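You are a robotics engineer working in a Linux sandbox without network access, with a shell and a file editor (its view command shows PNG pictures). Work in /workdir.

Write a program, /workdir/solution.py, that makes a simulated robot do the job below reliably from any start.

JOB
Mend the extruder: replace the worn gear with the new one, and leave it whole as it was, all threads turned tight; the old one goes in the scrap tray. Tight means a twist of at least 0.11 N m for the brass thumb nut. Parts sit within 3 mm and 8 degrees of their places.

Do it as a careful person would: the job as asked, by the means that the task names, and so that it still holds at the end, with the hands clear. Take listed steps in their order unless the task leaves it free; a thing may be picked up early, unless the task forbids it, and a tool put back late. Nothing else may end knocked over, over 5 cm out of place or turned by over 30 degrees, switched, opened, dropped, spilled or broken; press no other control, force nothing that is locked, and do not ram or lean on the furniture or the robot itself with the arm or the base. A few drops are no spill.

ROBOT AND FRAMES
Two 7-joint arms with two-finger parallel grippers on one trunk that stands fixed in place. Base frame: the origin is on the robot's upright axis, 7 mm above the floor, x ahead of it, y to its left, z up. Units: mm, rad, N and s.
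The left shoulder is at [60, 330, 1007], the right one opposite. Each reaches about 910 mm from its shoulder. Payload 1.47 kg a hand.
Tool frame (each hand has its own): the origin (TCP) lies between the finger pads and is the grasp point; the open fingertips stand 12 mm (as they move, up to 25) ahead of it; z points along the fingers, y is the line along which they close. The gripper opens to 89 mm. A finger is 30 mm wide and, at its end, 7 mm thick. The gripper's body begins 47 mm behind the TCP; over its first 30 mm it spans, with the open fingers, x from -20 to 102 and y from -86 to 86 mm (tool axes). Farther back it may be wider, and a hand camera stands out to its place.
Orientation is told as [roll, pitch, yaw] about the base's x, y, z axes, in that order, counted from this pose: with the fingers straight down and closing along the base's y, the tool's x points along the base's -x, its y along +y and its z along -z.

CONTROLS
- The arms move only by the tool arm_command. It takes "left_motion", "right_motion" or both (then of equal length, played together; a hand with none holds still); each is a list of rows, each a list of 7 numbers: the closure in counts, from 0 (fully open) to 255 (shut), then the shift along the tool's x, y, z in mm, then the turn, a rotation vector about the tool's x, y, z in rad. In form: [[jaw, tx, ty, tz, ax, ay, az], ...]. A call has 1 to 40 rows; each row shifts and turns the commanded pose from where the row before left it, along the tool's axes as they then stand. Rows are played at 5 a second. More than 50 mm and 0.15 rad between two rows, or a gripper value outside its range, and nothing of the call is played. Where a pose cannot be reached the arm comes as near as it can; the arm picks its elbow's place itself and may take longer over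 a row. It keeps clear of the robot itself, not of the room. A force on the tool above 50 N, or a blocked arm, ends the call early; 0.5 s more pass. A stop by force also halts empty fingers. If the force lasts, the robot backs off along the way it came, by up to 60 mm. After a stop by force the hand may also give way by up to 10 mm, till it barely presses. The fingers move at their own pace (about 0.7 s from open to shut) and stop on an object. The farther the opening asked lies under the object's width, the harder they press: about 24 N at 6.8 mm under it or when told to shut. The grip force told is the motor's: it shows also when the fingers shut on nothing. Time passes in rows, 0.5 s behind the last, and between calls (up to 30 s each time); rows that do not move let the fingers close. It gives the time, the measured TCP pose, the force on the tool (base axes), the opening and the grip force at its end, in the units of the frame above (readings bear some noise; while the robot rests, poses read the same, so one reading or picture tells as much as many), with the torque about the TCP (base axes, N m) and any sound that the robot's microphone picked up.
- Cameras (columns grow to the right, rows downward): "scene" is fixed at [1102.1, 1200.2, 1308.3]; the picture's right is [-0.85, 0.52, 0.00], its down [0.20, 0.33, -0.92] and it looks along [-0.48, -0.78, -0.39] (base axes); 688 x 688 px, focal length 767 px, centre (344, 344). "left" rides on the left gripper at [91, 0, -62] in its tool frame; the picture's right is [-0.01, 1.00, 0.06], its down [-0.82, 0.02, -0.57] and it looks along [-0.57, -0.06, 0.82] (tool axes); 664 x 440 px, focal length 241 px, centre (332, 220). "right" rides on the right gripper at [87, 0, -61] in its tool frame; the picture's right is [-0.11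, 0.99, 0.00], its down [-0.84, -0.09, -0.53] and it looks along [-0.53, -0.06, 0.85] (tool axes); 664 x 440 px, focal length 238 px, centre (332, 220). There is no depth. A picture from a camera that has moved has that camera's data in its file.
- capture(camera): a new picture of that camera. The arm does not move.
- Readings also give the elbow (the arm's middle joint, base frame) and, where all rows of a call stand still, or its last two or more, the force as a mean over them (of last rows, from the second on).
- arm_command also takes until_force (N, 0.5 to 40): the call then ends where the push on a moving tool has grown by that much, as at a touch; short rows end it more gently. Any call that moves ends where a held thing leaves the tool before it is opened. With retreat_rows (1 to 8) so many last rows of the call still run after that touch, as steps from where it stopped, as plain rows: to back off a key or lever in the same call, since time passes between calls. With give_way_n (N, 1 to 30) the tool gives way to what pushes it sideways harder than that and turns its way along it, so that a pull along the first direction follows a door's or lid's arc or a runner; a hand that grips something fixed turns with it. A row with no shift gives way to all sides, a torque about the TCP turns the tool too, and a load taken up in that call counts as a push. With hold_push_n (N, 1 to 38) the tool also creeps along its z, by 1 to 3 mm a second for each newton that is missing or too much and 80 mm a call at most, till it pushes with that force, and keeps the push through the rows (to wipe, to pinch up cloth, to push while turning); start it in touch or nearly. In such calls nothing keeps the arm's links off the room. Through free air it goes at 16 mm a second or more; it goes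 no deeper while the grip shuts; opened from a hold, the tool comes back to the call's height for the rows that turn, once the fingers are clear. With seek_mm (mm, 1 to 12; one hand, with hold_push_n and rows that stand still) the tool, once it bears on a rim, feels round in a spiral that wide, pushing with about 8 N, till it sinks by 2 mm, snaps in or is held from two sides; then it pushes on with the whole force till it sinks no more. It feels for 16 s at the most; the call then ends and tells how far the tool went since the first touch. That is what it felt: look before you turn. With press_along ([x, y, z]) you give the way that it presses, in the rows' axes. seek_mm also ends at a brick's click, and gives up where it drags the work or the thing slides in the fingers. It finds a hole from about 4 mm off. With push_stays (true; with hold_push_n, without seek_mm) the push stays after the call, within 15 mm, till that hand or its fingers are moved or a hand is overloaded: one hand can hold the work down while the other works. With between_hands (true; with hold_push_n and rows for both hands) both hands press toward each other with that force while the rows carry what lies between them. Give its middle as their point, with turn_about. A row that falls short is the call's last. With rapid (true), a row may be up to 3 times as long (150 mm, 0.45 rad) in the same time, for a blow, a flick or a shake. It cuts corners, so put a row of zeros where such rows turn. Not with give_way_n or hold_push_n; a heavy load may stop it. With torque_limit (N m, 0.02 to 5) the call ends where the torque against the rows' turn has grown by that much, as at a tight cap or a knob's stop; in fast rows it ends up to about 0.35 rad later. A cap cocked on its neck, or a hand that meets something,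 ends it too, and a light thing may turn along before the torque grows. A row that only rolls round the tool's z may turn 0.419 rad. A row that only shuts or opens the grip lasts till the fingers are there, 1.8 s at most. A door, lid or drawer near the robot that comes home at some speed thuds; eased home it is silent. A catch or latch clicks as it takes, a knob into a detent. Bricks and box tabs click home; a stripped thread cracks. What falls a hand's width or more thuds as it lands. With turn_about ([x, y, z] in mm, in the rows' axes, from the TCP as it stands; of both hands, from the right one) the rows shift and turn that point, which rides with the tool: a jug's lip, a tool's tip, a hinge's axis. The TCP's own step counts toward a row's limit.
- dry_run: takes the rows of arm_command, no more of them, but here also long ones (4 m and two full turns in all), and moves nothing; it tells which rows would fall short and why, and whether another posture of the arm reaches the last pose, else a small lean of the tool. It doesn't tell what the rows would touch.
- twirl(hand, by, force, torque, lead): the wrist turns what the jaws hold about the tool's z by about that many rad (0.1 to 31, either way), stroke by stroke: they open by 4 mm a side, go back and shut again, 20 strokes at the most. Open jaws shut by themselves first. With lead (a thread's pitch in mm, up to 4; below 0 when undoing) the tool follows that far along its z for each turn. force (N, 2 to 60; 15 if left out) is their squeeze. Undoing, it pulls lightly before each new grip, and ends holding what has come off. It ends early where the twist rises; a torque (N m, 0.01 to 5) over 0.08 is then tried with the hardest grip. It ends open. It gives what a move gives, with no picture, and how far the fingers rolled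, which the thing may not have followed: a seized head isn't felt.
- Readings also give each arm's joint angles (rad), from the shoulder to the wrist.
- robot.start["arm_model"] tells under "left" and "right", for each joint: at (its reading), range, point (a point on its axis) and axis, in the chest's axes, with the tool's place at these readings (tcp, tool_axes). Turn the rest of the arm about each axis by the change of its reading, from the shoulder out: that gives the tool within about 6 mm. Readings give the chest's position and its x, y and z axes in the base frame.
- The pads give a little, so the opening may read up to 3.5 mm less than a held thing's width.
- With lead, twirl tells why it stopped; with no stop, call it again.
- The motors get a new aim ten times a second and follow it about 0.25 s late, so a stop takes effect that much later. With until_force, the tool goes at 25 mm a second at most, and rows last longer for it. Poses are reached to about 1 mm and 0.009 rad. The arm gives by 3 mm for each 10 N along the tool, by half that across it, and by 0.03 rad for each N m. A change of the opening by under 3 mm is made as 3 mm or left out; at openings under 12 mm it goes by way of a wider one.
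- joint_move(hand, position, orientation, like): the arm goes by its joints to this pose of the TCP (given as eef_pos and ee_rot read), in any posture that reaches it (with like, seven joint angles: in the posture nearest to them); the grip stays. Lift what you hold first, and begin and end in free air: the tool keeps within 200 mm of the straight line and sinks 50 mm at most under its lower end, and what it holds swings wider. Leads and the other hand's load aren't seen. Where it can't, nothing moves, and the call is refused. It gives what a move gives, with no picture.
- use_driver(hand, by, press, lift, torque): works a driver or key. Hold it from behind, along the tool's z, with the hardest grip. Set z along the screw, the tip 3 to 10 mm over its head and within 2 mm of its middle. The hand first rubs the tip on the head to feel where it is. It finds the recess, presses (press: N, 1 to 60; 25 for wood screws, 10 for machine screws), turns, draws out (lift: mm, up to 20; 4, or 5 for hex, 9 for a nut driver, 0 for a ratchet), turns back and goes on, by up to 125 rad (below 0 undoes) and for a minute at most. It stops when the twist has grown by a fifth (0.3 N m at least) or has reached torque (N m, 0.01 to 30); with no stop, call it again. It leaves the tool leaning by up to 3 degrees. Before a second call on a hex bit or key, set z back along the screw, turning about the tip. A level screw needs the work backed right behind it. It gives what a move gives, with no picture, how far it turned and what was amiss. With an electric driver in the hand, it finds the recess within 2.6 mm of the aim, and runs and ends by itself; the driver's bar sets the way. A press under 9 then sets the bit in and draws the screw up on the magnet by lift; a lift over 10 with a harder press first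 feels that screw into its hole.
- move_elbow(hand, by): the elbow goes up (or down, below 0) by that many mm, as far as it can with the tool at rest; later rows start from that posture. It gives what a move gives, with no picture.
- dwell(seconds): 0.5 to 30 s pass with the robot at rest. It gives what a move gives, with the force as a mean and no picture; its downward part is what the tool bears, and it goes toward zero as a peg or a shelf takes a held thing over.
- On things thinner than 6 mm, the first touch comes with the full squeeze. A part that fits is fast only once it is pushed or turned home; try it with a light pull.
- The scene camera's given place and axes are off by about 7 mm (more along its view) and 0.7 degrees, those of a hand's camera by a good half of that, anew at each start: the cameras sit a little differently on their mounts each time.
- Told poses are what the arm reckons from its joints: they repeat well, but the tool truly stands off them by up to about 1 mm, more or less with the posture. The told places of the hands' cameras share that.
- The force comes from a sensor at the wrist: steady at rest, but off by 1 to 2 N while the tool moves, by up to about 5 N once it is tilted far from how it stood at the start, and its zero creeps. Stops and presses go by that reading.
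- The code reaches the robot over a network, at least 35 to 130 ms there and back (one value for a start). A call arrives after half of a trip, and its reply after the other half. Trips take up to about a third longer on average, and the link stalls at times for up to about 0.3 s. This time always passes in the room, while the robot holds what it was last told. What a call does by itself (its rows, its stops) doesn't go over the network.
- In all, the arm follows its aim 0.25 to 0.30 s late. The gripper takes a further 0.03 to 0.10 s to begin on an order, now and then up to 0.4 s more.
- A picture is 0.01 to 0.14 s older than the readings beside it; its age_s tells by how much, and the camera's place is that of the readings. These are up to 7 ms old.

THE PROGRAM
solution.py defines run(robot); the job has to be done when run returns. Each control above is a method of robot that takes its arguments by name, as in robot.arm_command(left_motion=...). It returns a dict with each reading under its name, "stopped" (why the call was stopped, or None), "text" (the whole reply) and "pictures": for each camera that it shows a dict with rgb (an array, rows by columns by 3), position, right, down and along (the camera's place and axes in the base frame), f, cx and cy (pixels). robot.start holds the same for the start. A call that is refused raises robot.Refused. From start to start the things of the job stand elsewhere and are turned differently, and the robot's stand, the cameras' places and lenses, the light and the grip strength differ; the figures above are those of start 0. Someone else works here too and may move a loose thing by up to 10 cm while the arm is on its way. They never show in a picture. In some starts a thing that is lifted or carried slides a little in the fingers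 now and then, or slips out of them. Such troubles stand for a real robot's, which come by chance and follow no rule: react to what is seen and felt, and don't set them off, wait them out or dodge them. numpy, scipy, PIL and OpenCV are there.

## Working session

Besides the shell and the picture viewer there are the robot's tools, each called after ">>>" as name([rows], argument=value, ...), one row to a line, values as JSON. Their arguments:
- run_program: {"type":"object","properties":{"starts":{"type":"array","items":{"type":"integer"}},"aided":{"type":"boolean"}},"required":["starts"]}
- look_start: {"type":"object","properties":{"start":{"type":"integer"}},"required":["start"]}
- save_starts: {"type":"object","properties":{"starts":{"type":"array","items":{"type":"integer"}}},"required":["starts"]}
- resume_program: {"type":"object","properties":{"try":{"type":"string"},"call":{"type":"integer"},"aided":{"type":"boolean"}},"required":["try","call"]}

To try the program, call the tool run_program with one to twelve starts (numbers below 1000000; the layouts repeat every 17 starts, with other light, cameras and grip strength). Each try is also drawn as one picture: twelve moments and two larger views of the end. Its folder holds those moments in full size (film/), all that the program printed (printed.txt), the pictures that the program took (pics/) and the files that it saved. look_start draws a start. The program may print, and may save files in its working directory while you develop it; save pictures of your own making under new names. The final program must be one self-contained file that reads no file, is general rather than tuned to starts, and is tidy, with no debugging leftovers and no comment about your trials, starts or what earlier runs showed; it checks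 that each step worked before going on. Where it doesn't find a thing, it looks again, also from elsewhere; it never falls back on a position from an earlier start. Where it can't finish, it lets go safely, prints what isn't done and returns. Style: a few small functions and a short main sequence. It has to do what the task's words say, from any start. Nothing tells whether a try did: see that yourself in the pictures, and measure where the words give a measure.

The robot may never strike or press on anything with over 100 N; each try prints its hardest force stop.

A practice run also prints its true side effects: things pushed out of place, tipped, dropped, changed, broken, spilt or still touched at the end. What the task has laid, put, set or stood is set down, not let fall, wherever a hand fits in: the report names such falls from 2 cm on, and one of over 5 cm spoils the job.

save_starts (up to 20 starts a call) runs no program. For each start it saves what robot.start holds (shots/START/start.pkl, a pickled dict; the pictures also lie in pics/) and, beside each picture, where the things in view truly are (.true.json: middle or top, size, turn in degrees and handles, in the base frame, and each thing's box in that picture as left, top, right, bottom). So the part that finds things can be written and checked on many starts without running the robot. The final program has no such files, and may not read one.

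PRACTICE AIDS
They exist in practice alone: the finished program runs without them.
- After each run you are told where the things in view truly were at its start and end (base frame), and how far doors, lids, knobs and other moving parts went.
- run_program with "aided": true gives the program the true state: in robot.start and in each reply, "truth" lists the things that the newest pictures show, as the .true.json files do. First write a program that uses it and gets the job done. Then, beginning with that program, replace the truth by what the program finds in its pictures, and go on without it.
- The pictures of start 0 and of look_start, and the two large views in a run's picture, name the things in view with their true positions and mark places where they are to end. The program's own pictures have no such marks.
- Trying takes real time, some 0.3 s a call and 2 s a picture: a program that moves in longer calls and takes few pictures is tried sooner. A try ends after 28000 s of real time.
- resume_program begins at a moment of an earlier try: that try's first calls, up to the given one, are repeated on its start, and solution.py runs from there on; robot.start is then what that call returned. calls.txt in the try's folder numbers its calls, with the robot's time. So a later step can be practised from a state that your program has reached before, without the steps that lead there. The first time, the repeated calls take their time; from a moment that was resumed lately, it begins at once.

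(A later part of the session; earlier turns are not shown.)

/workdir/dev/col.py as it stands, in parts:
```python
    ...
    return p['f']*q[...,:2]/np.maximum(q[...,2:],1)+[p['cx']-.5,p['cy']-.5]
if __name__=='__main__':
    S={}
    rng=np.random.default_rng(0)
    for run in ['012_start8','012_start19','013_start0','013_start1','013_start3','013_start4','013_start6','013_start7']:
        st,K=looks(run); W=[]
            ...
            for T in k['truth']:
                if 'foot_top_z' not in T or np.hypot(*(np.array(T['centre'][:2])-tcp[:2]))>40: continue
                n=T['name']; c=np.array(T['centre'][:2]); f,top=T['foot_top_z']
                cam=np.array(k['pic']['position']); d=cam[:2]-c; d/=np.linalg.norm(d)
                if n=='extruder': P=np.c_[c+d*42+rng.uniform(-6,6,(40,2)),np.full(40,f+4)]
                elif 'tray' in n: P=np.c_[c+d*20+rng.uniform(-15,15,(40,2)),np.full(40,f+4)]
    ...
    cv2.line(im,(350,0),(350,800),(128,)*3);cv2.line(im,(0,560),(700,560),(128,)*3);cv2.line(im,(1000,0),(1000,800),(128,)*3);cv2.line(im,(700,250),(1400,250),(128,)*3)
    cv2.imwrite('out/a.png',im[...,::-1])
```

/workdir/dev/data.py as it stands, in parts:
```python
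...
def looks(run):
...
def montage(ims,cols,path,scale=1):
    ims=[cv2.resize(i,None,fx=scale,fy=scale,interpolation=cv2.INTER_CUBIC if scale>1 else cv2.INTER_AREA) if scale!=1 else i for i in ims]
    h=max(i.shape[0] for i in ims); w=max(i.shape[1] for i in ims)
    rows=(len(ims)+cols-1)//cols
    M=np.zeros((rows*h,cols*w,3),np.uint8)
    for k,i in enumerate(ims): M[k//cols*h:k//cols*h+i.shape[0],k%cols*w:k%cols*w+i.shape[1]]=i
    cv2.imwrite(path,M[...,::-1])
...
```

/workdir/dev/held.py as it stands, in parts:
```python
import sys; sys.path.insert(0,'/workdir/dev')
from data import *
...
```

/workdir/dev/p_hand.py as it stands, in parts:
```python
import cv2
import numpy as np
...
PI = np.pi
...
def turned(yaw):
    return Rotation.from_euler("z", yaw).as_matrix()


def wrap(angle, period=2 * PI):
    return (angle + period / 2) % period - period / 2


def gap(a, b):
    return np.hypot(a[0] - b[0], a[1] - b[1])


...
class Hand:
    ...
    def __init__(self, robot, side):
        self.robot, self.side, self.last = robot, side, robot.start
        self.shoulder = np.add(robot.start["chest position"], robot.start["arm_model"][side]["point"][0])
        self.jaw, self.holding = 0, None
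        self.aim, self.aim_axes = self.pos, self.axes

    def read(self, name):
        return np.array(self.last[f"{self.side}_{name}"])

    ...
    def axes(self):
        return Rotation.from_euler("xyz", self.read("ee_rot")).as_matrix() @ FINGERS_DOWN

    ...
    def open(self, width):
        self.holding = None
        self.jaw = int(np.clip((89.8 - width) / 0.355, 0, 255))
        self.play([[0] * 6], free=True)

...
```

```bash
cd /workdir; cat > dev/p_see.py <<'E'


# ---------------------------------------------------------------- seeing

# Bounds of a pixel's tone: log of red over green, of green over blue and of brightness, less the bench's own.
COLOURS = {
    "wood": [((-0.08, -0.11, -1.1), (0.08, 0.13, 0.4))],
    "grey": [((-0.36, -0.6, -9), (0.0, -0.1, 9))],
    "white": [((-0.36, -0.6, -0.25), (0.0, -0.08, 9))],
    "orange": [((0.23, 0.08, -9), (0.7, 2, 9))],
    "red": [((0.42, -0.6, -9), (2, 0.14, 9))],
    "green": [((-2, -0.22, -9), (-0.3, 0.35, 9))],
    "brass": [((-0.5, 0.4, -9), (0.26, 2, 9)), ((-0.25, 0.17, -9), (0.26, 2, 9)), ((-0.3, -0.2, 0.2), (-0.06, 2, 9))],
    "dark": [((-0.25, -0.3, -9), (0.45, 0.25, -0.7))],
}
MOUNT_SPREAD = [4, 4, 4, 0.007, 0.007, 0.007]


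class View:
    """A picture from a hand's camera; mount corrects that camera's told place and axes."""

    def __init__(self, picture, mount):
        self.f, self.centre = picture["f"], np.array([picture["cx"], picture["cy"]]) - 0.5
        self.place, self.mount = np.array(picture["position"]), mount
        self.axes = np.array([picture[key] for key in ("right", "down", "along")])
        self.rgb = cv2.GaussianBlur(picture["rgb"].astype(np.float32), (0, 0), 0.8)
        log = np.log(self.rgb + 15)
        tone = np.dstack([log[..., 0] - log[..., 1], log[..., 1] - log[..., 2], log.mean(2)])
        some = tone[: len(tone) * 2 // 3 : 2, ::2].reshape(-1, 3)
        warm = some[some[:, 0] + some[:, 1] > min(0.15, np.median(some[:, 0] + some[:, 1]))]
        wood = np.median(warm[warm[:, 2] >= np.percentile(warm[:, 2], 65)], axis=0)
        self.tone = tone - wood + np.float32([0, 0, 0.1])

    def project(self, points):
        seen = ((points - self.place) @ self.axes.T - self.mount[:3]) @ Rotation.from_rotvec(self.mount[3:]).as_matrix()
        return self.f * seen[..., :2] / np.maximum(seen[..., 2:], 1) + self.centre

    def mask(self, colour):
        return np.max([cv2.inRange(self.tone, *bounds) for bounds in COLOURS[colour]], axis=0) / np.float32(255)

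    def plan(self, colour, xy, z):
        """For a table of places at height z: how far each shows this colour."""
        return sample(self.mask(colour), self.project(np.dstack([xy, np.full(xy.shape[:2], z)])))


def sample(image, pixels):
    return cv2.remap(image, np.clip(pixels, -9, 9999).astype(np.float32), None, cv2.INTER_LINEAR)


def square(half, cell):
    steps = np.arange(-int(half / cell), int(half / cell) + 1) * cell
    return np.stack(np.meshgrid(steps, steps, indexing="ij"), -1)


@dataclass(eq=False)
class Thing:
    """An upright box or cylinder that stands at xy, with its foot at z."""

    name: str
    colour: str
    size: np.ndarray
    round: bool
    xy: np.ndarray = None
    z: float = 0.0
    yaw: float = 0.0

    @property
    def width(self):
        return self.size[0]

    @property
    def top(self):
        return self.z + self.size[2]

    def to_base(self, own):
        return own @ turned(self.yaw).T + [*self.xy, self.z]

    def to_own(self, xy):
        return (xy - self.xy) @ turned(self.yaw)[:2, :2]

    def outside(self, xy):
        """How far places lie outside its footprint."""
        own = self.to_own(xy)
        return np.linalg.norm(own, axis=-1) - self.width / 2 if self.round else (abs(own) - self.size[:2] / 2).max(-1)

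    def corners(self):
        angles = np.arange(24) * PI / 12
        ring = np.c_[np.cos(angles), np.sin(angles)] if self.round else [[1, 1], [-1, 1], [-1, -1], [1, -1]]
        return np.array([[x / 2, y / 2, z] for x, y in ring for z in (0, 1)]) * self.size


def search(view, thing, radius, allowed=lambda xy: True):
    """The likeliest place and turn of a thing near where it was, by its colour and shape; None if it is not there."""
    cell = max(1.0, thing.width / 32)
    grid, patch = thing.xy + square(radius + thing.width, cell), square(0.8 * thing.width + 8, cell)
    seen = view.plan(thing.colour, grid, thing.z + thing.size[2] / 2)
    away = np.linalg.norm(grid - thing.xy, axis=2)
    handicap = np.where(allowed(grid) & (away <= radius), 0.1 * away / max(radius, 100), 9)
    best, found = 0.5, None
    for yaw in [0] if thing.round else np.arange(0, PI if thing.size[0] > thing.size[1] else PI / 2, 0.07):
        out = replace(thing, xy=0, yaw=thing.yaw + yaw).outside(patch)
        inner, ring = out < 0, (out > 3) & (out < 7 + thing.width / 15)
        score = cv2.filter2D(seen, -1, inner / inner.sum() - 0.8 * ring / ring.sum()) - handicap
        if score.max() > best:
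            best, found = score.max(), replace(thing, xy=grid.reshape(-1, 2)[score.argmax()], yaw=thing.yaw + yaw)
    search.best = best
    return found


def outline(view, thing):
    """Points along a thing's outline in a view, in its own axes, and the outward direction at each."""
    corners = thing.corners()
    pixels = view.project(thing.to_base(corners))
    hull = cv2.convexHull(pixels.astype(np.float32), returnPoints=False)[:, 0]
    points, normals = [], []
    for a, b in zip(hull, np.roll(hull, -1)):
        length = gap(pixels[a], pixels[b])
        count = int(length / 3) + 1
        points += [corners[a] + (corners[b] - corners[a]) * (i + 0.5) / count for i in range(count)]
        normals += [(pixels[b] - pixels[a])[::-1] * [1, -1] / length] * count
    return np.array(points), np.array(normals)


def edges(view, thing, reach):
    """Outline points for which the picture has an edge within reach pixels, their normals, and where that edge is."""
    points, normals = outline(view, thing)
    pixels = view.project(thing.to_base(points))
    steps = np.arange(-reach - 2, reach + 2.1, 0.25)
    lines = pixels[:, None] + steps[:, None] * normals[:, None]
    rgb, own = sample(view.rgb, lines), sample(view.mask(thing.colour), lines)
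    contrast = np.linalg.norm(rgb[:, 12:-4] - rgb[:, 4:-12], axis=2)
    fitting = contrast * (own[:, :-16] > 0.5) * (own[:, 16:] < 0.5) * rgb.any(axis=2).all(axis=1)[:, None]
    good = fitting.max(1) > 15
    peak = np.maximum(contrast - 0.6 * fitting.max(1)[:, None], 0)
    peak = (peak * (abs(np.arange(peak.shape[1]) - fitting.argmax(1)[:, None]) < 6))[good]
    offsets = peak @ steps[8:-8] / peak.sum(1)
    return points[good], normals[good], pixels[good] + offsets[:, None] * normals[good]


def misfit(view, thing, points, normals, pixels):
    return ((view.project(thing.to_base(points)) - pixels) * normals).sum(1)


def fit(views, build, guess, spread, reaches=(6, 3, 2)):
    """Adjust numbers till the things that build makes of them lie on their edges in all views."""
    numbers = guess = np.array(guess, float)
    for reach in reaches:
        found = [(view, i, edges(view, thing, reach)) for view in views for i, thing in enumerate(build(numbers))]

        def errors(trial):
            things = build(trial)
            return np.concatenate([misfit(view, things[i], *e) for view, i, e in found] + [(trial - guess) / spread])

        numbers = least_squares(errors, numbers, x_scale=spread, loss="cauchy", f_scale=reach / 4).x
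    return build(numbers)


def match(view, thing):
    """The share of a thing's outline that lies on edges of its colour."""
    return np.sum(abs(misfit(view, thing, *edges(view, thing, 2))) < 1.3) / len(outline(view, thing)[0])


def find(view, thing, radius, allowed=lambda xy: True):
    """A copy of the thing where the view shows it, or None."""
    rough = search(view, thing, radius, allowed)
    if rough:
        (exact,) = fit([view], lambda n: [replace(thing, xy=n[:2], yaw=n[2])], [*rough.xy, rough.yaw], [20, 20, 0.5])
        if match(view, exact) > 0.3:
            return exact
E
sed -i 's/^import cv2$/from dataclasses import dataclass, replace\n\nimport cv2/' dev/p_hand.py
cat > dev/t2.py <<'E'
import sys,time; sys.path.insert(0,'/workdir/dev')
from data import *
exec(open('dev/p_hand.py').read()+open('dev/p_see.py').read())
def model(x,y,z,yaw,s,th=4.0,hub=15.5,hz=100,st=19.1,nw=17,nz=100,nh=13.3):
    base=Thing('base','grey',np.array([130,110,th])*s,False,np.array([x,y]),z,yaw)
    T=[base,Thing('hub','white',np.array([hub,hub,0.01])*s,True,base.xy,z+hz*s)]
    for k in(1,-1): T.append(Thing('nut','brass',np.array([nw,nw,nh])*s,True,base.to_base(np.array([k,k,0])*st*s)[:2],z+nz*s))
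    return T
def draw(view,things,sc=2,crop=None):
    im=cv2.resize(view.rgb.astype(np.uint8),None,fx=sc,fy=sc,interpolation=cv2.INTER_CUBIC)
    for t in things:
        for p in view.project(t.to_base(outline(view,t)[0])): cv2.circle(im,tuple(((p+.5)*sc-.5).round().astype(int).tolist()),0,(255,0,0),-1)
        for p in edges(view,t,2)[2]: cv2.circle(im,tuple(((p+.5)*sc-.5).round().astype(int).tolist()),0,(0,255,0),-1)
    if crop:
        c=(view.project(things[0].to_base(np.array([0,0,crop[1]])))*sc).astype(int); h=crop[0]*sc
        im=cv2.getRectSubPix(im,(2*h,2*h),(float(c[0])+.5,float(c[1])+.5))
    return im
def tr(k,name,near=None):
    T=[t for t in k['truth'] if t['name']==name and 'centre' in t]
    if near is not None: T.sort(key=lambda t:gap(t['centre'],near))
    return T[0] if T else None
RUNS=['012_start8','012_start19','013_start0','013_start1','013_start3','013_start4']
def calib(K,free=False):
    mount=np.zeros(6); V=[View(k['pic'],mount) for k in K[:5]]
    t=tr(K[2],'extruder'); z=t['foot_top_z'][0]
    b=model(t['centre'][0]+10,t['centre'][1]-8,z+4,0,0.96)[0]
    b=search(V[2],b,60)
    def build(n):
        mount[:]=n[5:11]; build.n=n; return model(*n[:5],*n[11:])
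    g=[*b.xy,z+4,b.yaw,.96,0,0,0,0,0,0]; sp=[20,20,20,.5,.1]+MOUNT_SPREAD
    if free: g+=[4,15.5,100,19.1,17,100,13.3]; sp+=[5]*7
    T=fit(V,build,g,sp,(12,8,5,3,2))
    n=build.n.copy()
    dz=z-T[0].z; mount[:3]+=V[2].axes@[0,0,dz]
    for q in T: q.z+=dz
    return V,T,n,t,mount
if __name__=='__main__':
    np.set_printoptions(precision=3,suppress=True,linewidth=200)
    ims=[]
    for run in RUNS:
        st,K=looks(run); t0=time.time()
        V,T,n,t,mount=calib(K,len(sys.argv)>1)
        print(run,round(search.best,2),'err',(n[:3]-[*t['centre'][:2],t['foot_top_z'][0]]).round(1),round(np.degrees(wrap(n[3]-np.radians(t['yaw']),PI)),1),'s',n[4].round(3),round(t['size'][0]/130,3),n[5:],round(time.time()-t0,1))
        print('   ',[[round(float(match(v,q)),2) for q in T] for v in V])
        ims+=[draw(V[i],T,2,(125,60)) for i in (3,4)]
    montage(ims[:6],3,'out/a.png')
E
python3 dev/t2.py; python3 dev/t2.py free
```

```text
012_start8 0.72 err [ -0.2  -0.4 -43.4] 3.0 s 0.855 0.969 [ -0.722 -32.498  63.318   0.02    0.024  -0.04 ] 1.0
    [[0.04, 0.0, 0.14, 0.16], [0.13, 0.54, 0.2, 0.77], [0.17, 0.45, 0.69, 0.78], [0.28, 0.45, 0.76, 0.93], [0.37, 0.45, 0.72, 0.64]]
012_start19 0.72 err [ 0.1 -0.2  8.8] 0.6 s 0.918 0.985 [-3.299 -0.306  9.216 -0.007  0.007 -0.006] 0.8
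    [[0.27, 0.27, 0.36, 0.25], [0.53, 0.58, 0.27, 0.3], [0.54, 0.49, 0.71, 0.62], [0.38, 0.49, 0.62, 0.86], [0.3, 0.44, 0.7, 0.72]]
013_start0 0.7 err [   0.8    0.8 -159.7] -0.3 s 0.88 1.0 [ 13.158 -97.661 158.481   0.014  -0.002   0.004] 1.1
    [[0.02, 0.0, 0.0, 0.0], [0.08, 0.54, 0.33, 0.5], [0.59, 0.5, 0.7, 0.69], [0.21, 0.58, 0.65, 0.59], [0.44, 0.54, 0.56, 0.33]]
013_start1 0.72 err [ 0.2 -0.1  2.6] -0.9 s 0.869 0.992 [-0.672  0.47  27.09   0.016  0.002  0.004] 0.8
    [[0.26, 0.0, 0.05, 0.0], [0.11, 0.54, 0.77, 0.83], [0.66, 0.6, 0.71, 0.7], [0.35, 0.48, 0.57, 0.95], [0.36, 0.41, 0.52, 0.55]]
013_start3 0.7 err [ 0.1  0.2 35.9] -0.3 s 0.865 0.969 [-1.964 13.512  0.266  0.015 -0.006  0.011] 0.7
    [[0.1, 0.12, 0.12, 0.06], [0.08, 0.19, 0.53, 0.47], [0.25, 0.4, 0.63, 0.62], [0.42, 0.45, 0.66, 0.78], [0.32, 0.42, 0.7, 0.66]]
013_start4 0.67 err [ 0.3  0.8 11.8] -0.8 s 0.866 0.938 [ 0.023  5.688 -0.303  0.001 -0.001  0.019] 0.7
    [[0.12, 0.08, 0.12, 0.16], [0.25, 0.58, 0.9, 0.5], [0.34, 0.41, 0.73, 0.65], [0.12, 0.38, 0.95, 0.71], [0.48, 0.49, 0.85, 0.86]]
012_start8 0.72 err [-0.2 -0.6 23.3] 4.8 s 0.784 0.969 [ -3.684  -0.738  21.44    0.002   0.042  -0.063   4.     15.5   100.095  20.069  17.     99.45   13.3  ] 1.2
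    [[0.01, 0.0, 0.09, 0.09], [0.04, 0.31, 0.13, 0.27], [0.0, 0.37, 0.6, 0.77], [0.04, 0.39, 0.6, 0.72], [0.02, 0.37, 0.67, 0.75]]
012_start19 0.72 err [ 0.  -0.3 31.8] 2.9 s 0.783 0.985 [ -8.419   0.452  16.859  -0.043   0.04   -0.033   4.     15.5   100.082  20.844  17.     99.378  13.3  ] 1.2
    [[0.24, 0.42, 0.5, 0.47], [0.3, 0.04, 0.03, 0.03], [0.34, 0.43, 0.81, 0.73], [0.2, 0.43, 0.77, 0.79], [0.35, 0.43, 0.75, 0.71]]
013_start0 0.7 err [   0.6    0.8 -199. ] 0.3 s 0.792 1.0 [  15.184 -131.034  201.949   -0.027    0.005   -0.002    4.      15.5     99.823   21.383   17.      99.631   13.3  ] 1.6
    [[0.0, 0.0, 0.0, 0.0], [0.0, 0.19, 0.07, 0.13], [0.01, 0.36, 0.78, 0.81], [0.01, 0.39, 0.55, 0.57], [0.03, 0.34, 0.61, 0.46]]
013_start1 0.72 err [-0.1 -0.3 50.7] -1.2 s 0.802 0.992 [  0.881  21.85   -0.332   0.016   0.      0.006   4.     15.5    99.208  19.53   17.    100.349  13.3  ] 1.3
    [[0.25, 0.0, 0.0, 0.0], [0.09, 0.42, 0.57, 0.5], [0.2, 0.52, 0.58, 0.63], [0.24, 0.46, 0.52, 0.89], [0.43, 0.43, 0.69, 0.76]]
013_start3 0.7 err [-0.   0.2 49.9] 4.1 s 0.763 0.969 [-7.78   8.386  0.69  -0.038  0.03  -0.048  4.    15.5   99.917 22.328 17.    99.571 13.3  ] 1.1
    [[0.11, 0.5, 0.5, 0.57], [0.0, 0.15, 0.17, 0.07], [0.0, 0.23, 0.55, 0.6], [0.0, 0.34, 0.49, 0.34], [0.01, 0.33, 0.57, 0.55]]
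013_start4 0.67 err [ 0.2  0.8 16.2] 1.5 s 0.804 0.938 [-3.141 -1.597 -0.528 -0.034  0.017 -0.016  4.    15.5   99.824 21.437 17.    99.604 13.3  ] 1.1
    [[0.01, 0.35, 0.34, 0.81], [0.0, 0.23, 0.31, 0.2], [0.0, 0.23, 0.6, 0.54], [0.0, 0.31, 0.67, 0.6], [0.0, 0.35, 0.7, 0.58]]
```

View /workdir/out/a.png

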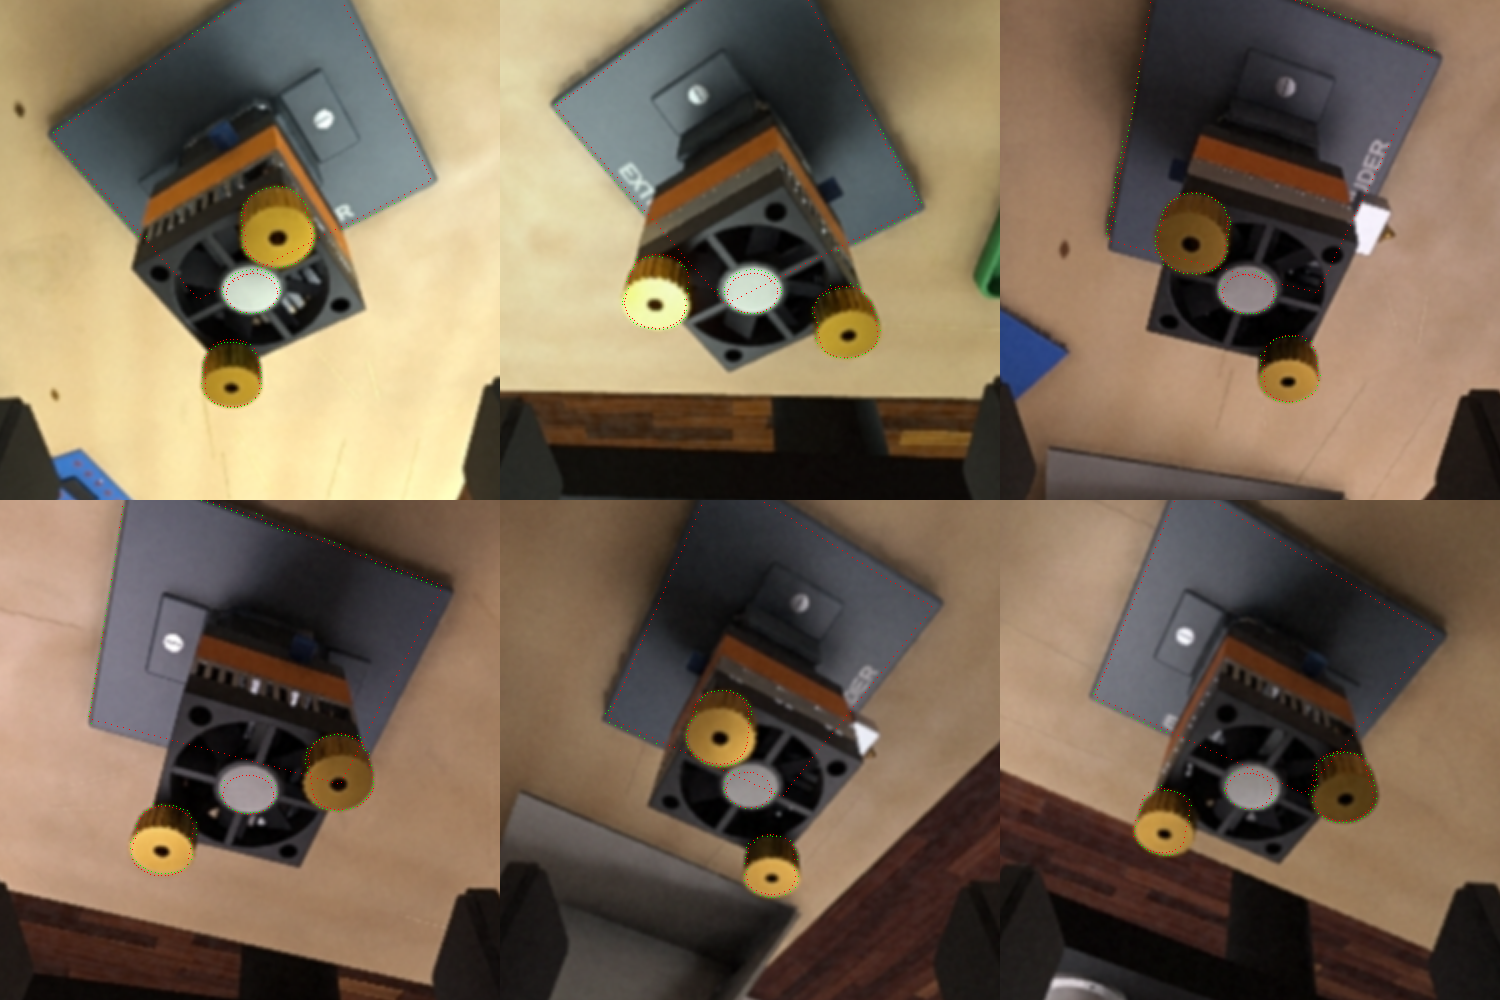

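```bash
cd /workdir; python3 - <<'E'
s=open('dev/p_see.py').read()
s=s.replace('''    def to_base(self, own):
        return own @ turned(self.yaw).T + [*self.xy, self.z]
''','''    def to_base(self, shares):
        """Points given as shares of its size, in the base frame."""
        return (shares * self.size) @ turned(self.yaw).T + [*self.xy, self.z]
''')
s=s.replace("for z in (0, 1)]) * self.size","for z in (0, 1)])")
s=s.replace('''            return np.concatenate([misfit(view, things[i], *e) for view, i, e in found] + [(trial - guess) / spread])

        numbers = least_squares(errors, numbers, x_scale=spread, loss="cauchy", f_scale=reach / 4).x
''','''            off = np.concatenate([misfit(view, things[i], *seen) for view, i, seen in found]) * 4 / reach
            return np.append(np.sign(off) * np.sqrt(np.log1p(off**2)), (trial - guess) / spread)

        numbers = least_squares(errors, numbers, x_scale=spread).x
''')
open('dev/p_see.py','w').write(s)
s=open('dev/t2.py').read()
s=s.replace("base.to_base(np.array([k,k,0])*st*s)[:2]","base.to_base(np.array([k,k,0])*st*s/base.size)[:2]")
open('dev/t2.py','w').write(s)
E
python3 dev/t2.py; python3 dev/t2.py free
```

```text
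012_start8 0.72 err [-0.2 -0.7  3.7] 0.3 s 0.972 0.969 [ 1.869 -0.45  -0.572  0.02  -0.003 -0.003] 0.9
    [[0.75, 0.62, 0.61, 0.68], [0.75, 0.62, 0.83, 0.8], [0.65, 0.48, 0.54, 0.57], [0.53, 0.52, 0.55, 0.69], [0.53, 0.49, 0.67, 0.57]]
012_start19 0.72 err [-0.1 -0.2 -7.9] 0.2 s 0.998 0.985 [-0.61  -2.257  7.105  0.016 -0.006 -0.002] 0.9
    [[0.82, 0.27, 0.56, 0.69], [0.85, 0.58, 0.97, 0.67], [0.78, 0.55, 0.52, 0.56], [0.6, 0.52, 0.44, 0.76], [0.48, 0.52, 0.54, 0.69]]
013_start0 0.7 err [ 0.9  0.4 -1.4] 0.4 s 1.012 1.0 [ 1.398 -1.007  1.446  0.014  0.005 -0.006] 0.9
    [[0.3, 0.0, 0.0, 0.0], [0.78, 0.62, 0.93, 0.7], [0.76, 0.57, 0.78, 0.49], [0.59, 0.53, 0.79, 0.6], [0.51, 0.53, 0.59, 0.69]]
013_start1 0.72 err [-0.1 -0.6  1.4] -0.5 s 0.994 0.992 [ 0.964  2.622  0.599  0.009 -0.001 -0.002] 0.9
    [[0.67, 0.62, 0.58, 0.53], [0.85, 0.58, 1.0, 0.6], [0.7, 0.68, 0.69, 0.57], [0.65, 0.48, 0.57, 0.89], [0.26, 0.45, 0.63, 0.71]]
013_start3 0.7 err [0.2 0.1 6.8] 0.1 s 0.974 0.969 [-1.667  2.131  3.121  0.013 -0.006  0.009] 1.1
    [[0.76, 0.62, 0.72, 0.69], [0.77, 0.62, 0.93, 0.63], [0.72, 0.49, 0.7, 0.43], [0.58, 0.49, 0.47, 0.69], [0.5, 0.55, 0.73, 0.58]]
013_start4 0.67 err [ 0.4  0.9 -5.3] -0.2 s 0.943 0.938 [ 0.007  0.124 -0.712  0.004  0.004  0.007] 0.8
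    [[0.7, 0.81, 0.78, 0.66], [0.86, 0.69, 0.97, 0.8], [0.79, 0.53, 0.74, 0.67], [0.79, 0.5, 0.91, 0.58], [0.63, 0.5, 0.6, 0.6]]
012_start8 0.72 err [-0.2 -0.6  1. ] 0.4 s 0.973 0.969 [ 1.538 -4.524  2.678  0.013 -0.001 -0.003  4.482 17.463 96.21  18.976 17.8   99.382  9.684] 0.7
    [[0.74, 1.0, 0.95, 0.92], [0.74, 1.0, 0.93, 0.97], [0.73, 1.0, 0.96, 0.98], [0.62, 1.0, 1.0, 0.84], [0.65, 1.0, 0.73, 0.89]]
012_start19 0.72 err [ 0.1 -0.3  5.7] 0.2 s 1.0 0.985 [-0.154  1.826 -2.623  0.005 -0.008 -0.003  3.306 17.316 95.058 18.884 17.792 98.51   9.397] 0.7
    [[0.74, 1.0, 0.9, 0.93], [0.84, 1.0, 0.93, 0.93], [0.77, 1.0, 0.88, 0.82], [0.55, 1.0, 0.86, 0.96], [0.53, 1.0, 0.91, 0.89]]
013_start0 0.7 err [ 0.9  0.4 -2.9] 0.4 s 1.016 1.0 [  1.286  -4.085   2.552   0.006   0.005  -0.006   4.149  17.545  96.253  18.935  17.725 100.266   9.738] 0.7
    [[0.3, 0.0, 0.0, 0.0], [0.78, 1.0, 0.89, 0.83], [0.76, 1.0, 0.96, 0.94], [0.6, 0.91, 0.91, 0.89], [0.52, 0.98, 0.92, 0.82]]
013_start1 0.72 err [ 0.2 -0.2  2.3] -0.4 s 0.987 0.992 [  0.225   0.082   0.758  -0.002   0.002  -0.002   6.512  17.84   97.775  19.12   17.989 100.967   9.696] 0.9
    [[0.74, 1.0, 0.91, 0.88], [0.85, 1.0, 0.96, 0.82], [0.77, 1.0, 0.95, 0.91], [0.36, 0.44, 0.45, 0.44], [0.48, 1.0, 0.74, 0.89]]
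013_start3 0.7 err [ 0.3  0.2 10.2] 0.2 s 0.971 0.969 [ -2.157   1.296   1.252   0.004  -0.004   0.005   5.505  17.554  96.992  18.978  18.042 101.002   9.274] 0.7
    [[0.77, 1.0, 0.93, 0.93], [0.77, 1.0, 1.0, 0.96], [0.77, 1.0, 0.89, 0.96], [0.59, 1.0, 0.96, 0.88], [0.5, 0.96, 0.95, 0.95]]
013_start4 0.67 err [ 0.4  0.9 -3.4] -0.1 s 0.94 0.938 [  0.062  -0.465  -2.267  -0.002   0.004   0.006   5.513  17.449  97.571  18.895  17.852 101.246   9.453] 0.7
    [[0.74, 0.85, 1.0, 1.0], [0.86, 1.0, 0.96, 0.96], [0.79, 1.0, 0.91, 0.96], [0.8, 1.0, 0.93, 1.0], [0.63, 1.0, 0.98, 0.83]]
```

View /workdir/out/a.png

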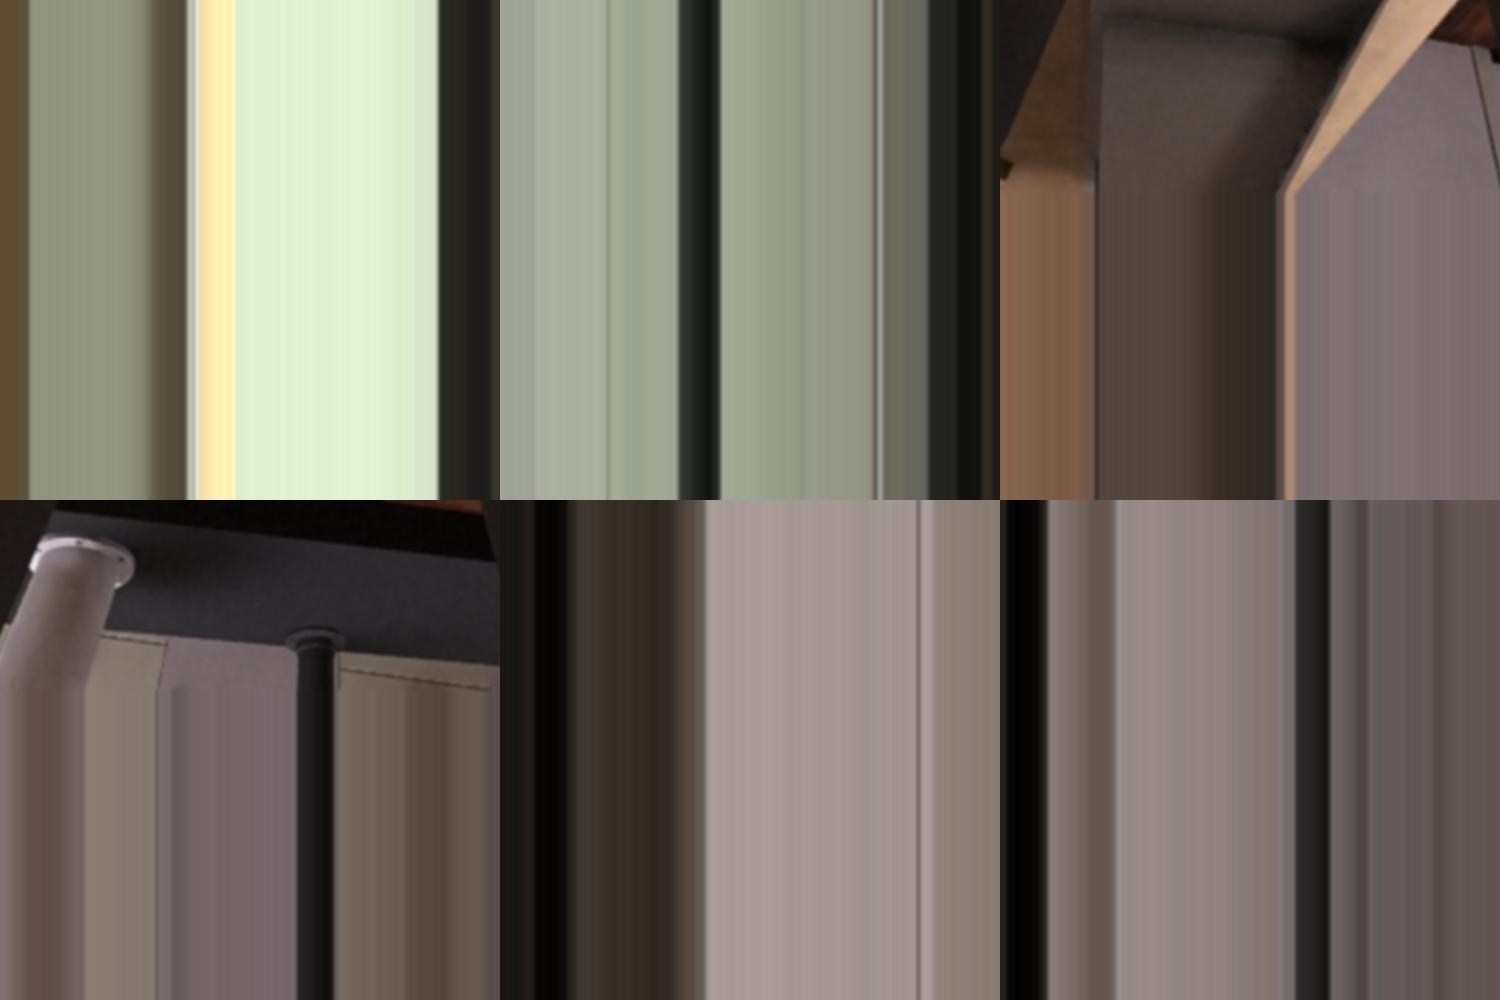

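```bash
cd /workdir; python3 - <<'E'
s=open('dev/t2.py').read()
s=s.replace("th=4.0,hub=15.5,hz=100,st=19.1,nw=17,nz=100,nh=13.3","th=5.0,hub=17.4,hz=99.5,st=19.0,nw=17.6,nh=9.5,nz=113")
s=s.replace("z+nz*s))","z+(nz-nh)*s))").replace("g+=[4,15.5,100,19.1,17,100,13.3]; sp+=[5]*7","g+=[5,17.4,99.5,19.0,17.6,9.5]; sp+=[5]*6")
s=s.replace("np.array([0,0,crop[1]])","np.array([0,0,crop[1]/things[0].size[2]])")
s=s.replace("ims[:6]","ims[4:10]")
open('dev/t2.py','w').write(s)
E
python3 dev/t2.py free; python3 dev/t2.py; python3 - <<'E'
import sys; sys.path.insert(0,'dev')
from data import *
from scipy.spatial.transform import Rotation as R
for run in ('013_start1','013_start3'):
  st,K=looks(run)
  for k in K[:14]:
    r=k['last'];A=R.from_euler('xyz',r['left_ee_rot']).as_matrix()@np.diag([-1,1,-1])
    print(k['n'],k['tag'],k['pic']['age_s'],(A.T@(np.array(k['pic']['position'])-r['left_eef_pos'])).round(1),r['left_ee_rot'],r['left_joint angles'])
E
```

```text
012_start8 0.73 err [-0.2 -0.6 -2.1] 0.5 s 0.967 0.969 [  1.423  -4.53    3.098   0.013  -0.     -0.004   8.462  17.548 100.03   19.07   17.845   9.844] 0.8
    [[0.74, 1.0, 1.0, 0.92], [0.74, 1.0, 0.93, 0.97], [0.74, 1.0, 0.96, 0.98], [0.6, 1.0, 1.0, 0.84], [0.68, 1.0, 0.73, 0.89]]
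012_start19 0.72 err [ 0.2 -0.3  0.1] 0.2 s 0.989 0.985 [-0.511  0.718 -0.238  0.006 -0.006 -0.003  8.394 17.444 99.776 19.019 17.795  9.919] 1.0
    [[0.81, 1.0, 0.94, 0.93], [0.85, 1.0, 0.97, 0.93], [0.77, 1.0, 0.91, 0.81], [0.57, 1.0, 0.86, 0.96], [0.53, 1.0, 0.91, 0.91]]
013_start0 0.71 err [ 0.9  0.4 -4.9] 0.3 s 1.005 1.0 [ 1.407 -3.893  4.123  0.008  0.005 -0.004  7.044 17.562 99.136 18.958 17.714  9.846] 0.7
    [[0.28, 0.0, 0.0, 0.0], [0.78, 1.0, 0.89, 0.87], [0.77, 1.0, 0.96, 0.94], [0.6, 0.93, 0.91, 0.89], [0.5, 1.0, 0.92, 0.79]]
013_start1 0.72 err [ 0.2 -0.3  0.3] -0.4 s 0.981 0.992 [ 0.102  0.08   1.387 -0.002  0.003 -0.001  8.819 17.901 99.979 19.193 17.968  9.86 ] 0.9
    [[0.77, 1.0, 0.91, 0.84], [0.85, 1.0, 0.96, 0.82], [0.77, 1.0, 0.95, 0.91], [0.34, 0.44, 0.48, 0.5], [0.48, 1.0, 0.72, 0.89]]
013_start3 0.71 err [0.3 0.2 8.5] 0.2 s 0.964 0.969 [-2.334  1.558  1.649  0.004 -0.003  0.005  8.306 17.617 99.603 19.055 18.068  9.411] 0.7
    [[0.76, 1.0, 0.93, 0.93], [0.77, 1.0, 1.0, 0.97], [0.77, 1.0, 0.89, 0.96], [0.55, 1.0, 0.94, 0.89], [0.51, 0.96, 0.96, 0.91]]
013_start4 0.67 err [ 0.4  0.9 -5. ] -0.0 s 0.935 0.938 [-0.093 -0.505 -1.873 -0.002  0.004  0.006  7.984 17.516 99.75  18.972 17.873  9.614] 0.8
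    [[0.75, 0.85, 1.0, 1.0], [0.86, 1.0, 0.96, 0.96], [0.79, 1.0, 0.89, 0.96], [0.8, 1.0, 0.93, 1.0], [0.62, 1.0, 0.98, 0.83]]
012_start8 0.73 err [-0.3 -0.6  0.3] 0.4 s 0.968 0.969 [ 1.72  -2.459  1.673  0.017 -0.002 -0.004] 0.9
    [[0.77, 1.0, 0.85, 0.71], [0.76, 1.0, 0.97, 0.96], [0.56, 1.0, 0.93, 0.98], [0.46, 1.0, 0.98, 0.86], [0.56, 1.0, 0.73, 0.89]]
012_start19 0.72 err [ 0.1 -0.2 -4.2] 0.3 s 0.994 0.985 [-0.574 -0.237  3.909  0.014 -0.006 -0.003] 0.8
    [[0.81, 0.5, 0.35, 0.53], [0.85, 1.0, 0.96, 0.87], [0.78, 1.0, 0.93, 0.84], [0.63, 1.0, 0.53, 0.98], [0.49, 1.0, 0.56, 0.95]]
013_start0 0.71 err [ 0.9  0.4 -5.4] 0.4 s 1.007 1.0 [ 1.437 -3.073  4.864  0.013  0.006 -0.006] 0.5
    [[0.3, 0.0, 0.0, 0.0], [0.78, 1.0, 0.96, 0.82], [0.76, 1.0, 0.95, 0.9], [0.59, 0.89, 0.91, 0.88], [0.51, 1.0, 0.9, 0.82]]
013_start1 0.72 err [ 0.2 -0.6  0.6] -0.7 s 0.995 0.992 [ 0.611  2.663  0.258  0.009 -0.    -0.   ] 1.0
    [[0.62, 1.0, 0.93, 0.81], [0.85, 1.0, 0.96, 0.71], [0.73, 1.0, 0.96, 0.96], [0.6, 1.0, 0.39, 0.98], [0.22, 0.95, 0.74, 0.85]]
013_start3 0.71 err [0.2 0.2 7.6] 0.1 s 0.97 0.969 [-2.172  2.432  2.263  0.011 -0.003  0.008] 0.6
    [[0.68, 1.0, 0.97, 0.87], [0.77, 1.0, 1.0, 0.97], [0.71, 1.0, 0.93, 0.96], [0.53, 1.0, 0.96, 0.91], [0.48, 0.98, 0.96, 0.91]]
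013_start4 0.67 err [ 0.4  0.9 -5.1] -0.0 s 0.941 0.938 [-0.035  0.542 -1.93   0.003  0.004  0.007] 0.6
    [[0.63, 0.85, 1.0, 0.9], [0.86, 1.0, 0.96, 1.0], [0.79, 1.0, 0.89, 0.94], [0.79, 1.0, 0.93, 1.0], [0.62, 1.0, 0.94, 0.83]]
3 survey 0.116 [ 93.4   6.4 -63.2] [0.003, 0.002, -0.202] [1.026, 0.517, -0.698, 1.031, 0.323, 1.696, -2.908]
5 ex cal 0.129 [ 93.1   6.4 -63.1] [-0.007, 0.002, 0.232] [1.056, 0.03, -0.892, 1.616, 0.03, 1.506, -2.747]
7 ex cal 0.132 [ 92.8   6.  -63. ] [0.002, 0.0, 0.232] [1.019, 0.234, -0.955, 1.686, 0.195, 1.325, -2.882]
9 ex cal 0.11 [ 93.4   6.5 -62.9] [-0.002, 0.002, 1.803] [1.222, 0.34, -1.232, 1.682, 0.33, 1.351, -1.405]
11 ex cal 0.133 [ 93.    5.9 -63.3] [0.0, 0.001, -2.91] [1.325, 0.602, -1.518, 1.658, 0.604, 1.468, -0.019]
18 ex before brass thumb nut 0.108 [ 93.1   6.  -63. ] [-0.004, 0.0, 0.199] [1.025, 0.232, -0.962, 1.689, 0.199, 1.321, -2.916]
30 held over spot brass thumb nut 0.129 [ 93.3   6.3 -63.3] [0.002, -0.005, -1.396] [0.229, 0.131, -0.286, 1.714, 0.044, 1.3, 1.677]
36 laid brass thumb nut 0.107 [ 93.3   6.5 -63.1] [-0.002, 0.002, -1.394] [0.223, 0.183, -0.276, 1.888, 0.056, 1.08, 1.672]
40 ex before brass thumb nut 0.129 [ 93.    5.8 -63.4] [-0.002, -0.002, 0.262] [0.082, 0.143, 0.094, 1.695, -0.012, 1.302, -2.7]
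51 held over spot brass thumb nut 0.116 [ 93.3   5.8 -63.1] [-0.002, 0.0, -0.729] [0.11, -0.119, -0.108, 1.995, -0.012, 1.265, 2.417]
57 laid brass thumb nut 0.11 [ 92.9   6.4 -63. ] [0.0, 0.0, -0.738] [0.099, -0.059, -0.103, 2.176, -0.005, 1.023, 2.403]
61 ex before cooling fan 0.128 [ 93.1   6.1 -62.6] [-0.007, 0.0, 3.053] [0.162, 0.148, 0.012, 1.688, -0.009, 1.306, 0.087]
69 held over spot cooling fan 0.11 [ 93.4   6.3 -63.4] [-0.003, -0.002, 0.792] [0.147, 0.723, 0.309, 0.855, -0.202, 1.583, -1.97]
75 laid cooling fan 0.118 [ 93.2   5.8 -63.2] [-0.002, -0.002, 0.794] [0.094, 0.679, 0.316, 1.187, -0.204, 1.302, -1.95]
3 survey 0.027 [ 93.3  -2.6 -62.9] [0.0, 0.002, -0.203] [0.984, 0.501, -0.627, 1.028, 0.286, 1.691, -2.889]
5 ex cal 0.032 [ 93.1  -2.5 -62.8] [0.0, 0.002, 0.033] [0.902, 0.414, -0.73, 1.189, 0.272, 1.637, -2.873]
7 ex cal 0.024 [ 93.3  -2.1 -62.1] [0.0, 0.004, 0.033] [0.864, 0.539, -0.728, 1.265, 0.353, 1.466, -2.937]
9 ex cal 0.05 [ 93.3  -2.  -63.1] [-0.003, 0.002, 1.607] [1.007, 0.621, -0.983, 1.269, 0.51, 1.499, -1.447]
11 ex cal 0.044 [ 92.9  -2.2 -62.9] [-0.002, 0.002, -3.11] [1.108, 0.768, -1.255, 1.246, 0.719, 1.595, 0.017]
18 ex before brass thumb nut 0.029 [ 92.6  -2.2 -62.9] [-0.002, 0.005, 0.002] [0.833, 0.527, -0.679, 1.267, 0.326, 1.459, -2.953]
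29 held over spot brass thumb nut 0.028 [ 92.6  -2.5 -62.8] [-0.004, 0.0, -0.639] [0.618, 0.099, -0.407, 1.758, 0.044, 1.293, 2.705]
35 laid brass thumb nut 0.034 [ 92.6  -2.5 -62.9] [-0.003, 0.0, -0.63] [0.6, 0.148, -0.386, 1.934, 0.066, 1.072, 2.697]
40 ex before brass thumb nut 0.049 [ 93.3  -2.6 -63. ] [-0.003, 0.002, 0.058] [0.215, 0.449, 0.209, 1.281, -0.087, 1.421, -2.667]
50 held over spot brass thumb nut 0.029 [ 93.5  -2.5 -62.8] [-0.002, 0.002, -1.62] [0.295, 0.485, -0.143, 1.222, 0.065, 1.44, 1.681]
56 laid brass thumb nut 0.022 [ 93.   -2.6 -62.5] [-0.002, 0.004, -1.618] [0.305, 0.497, -0.143, 1.443, 0.07, 1.21, 1.677]
60 ex before cooling fan 0.02 [ 92.9  -2.1 -62.9] [0.0, 0.002, 2.873] [0.26, 0.443, 0.152, 1.286, -0.066, 1.415, 0.14]
68 held over spot cooling fan 0.034 [ 92.7  -2.  -62.7] [-0.002, 0.0, 1.332] [-0.12, 0.419, 0.286, 1.335, -0.117, 1.401, -1.648]
74 laid cooling fan 0.037 [ 93.2  -1.9 -63.2] [0.002, 0.0, 1.334] [-0.131, 0.442, 0.278, 1.546, -0.127, 1.173, -1.637]
```

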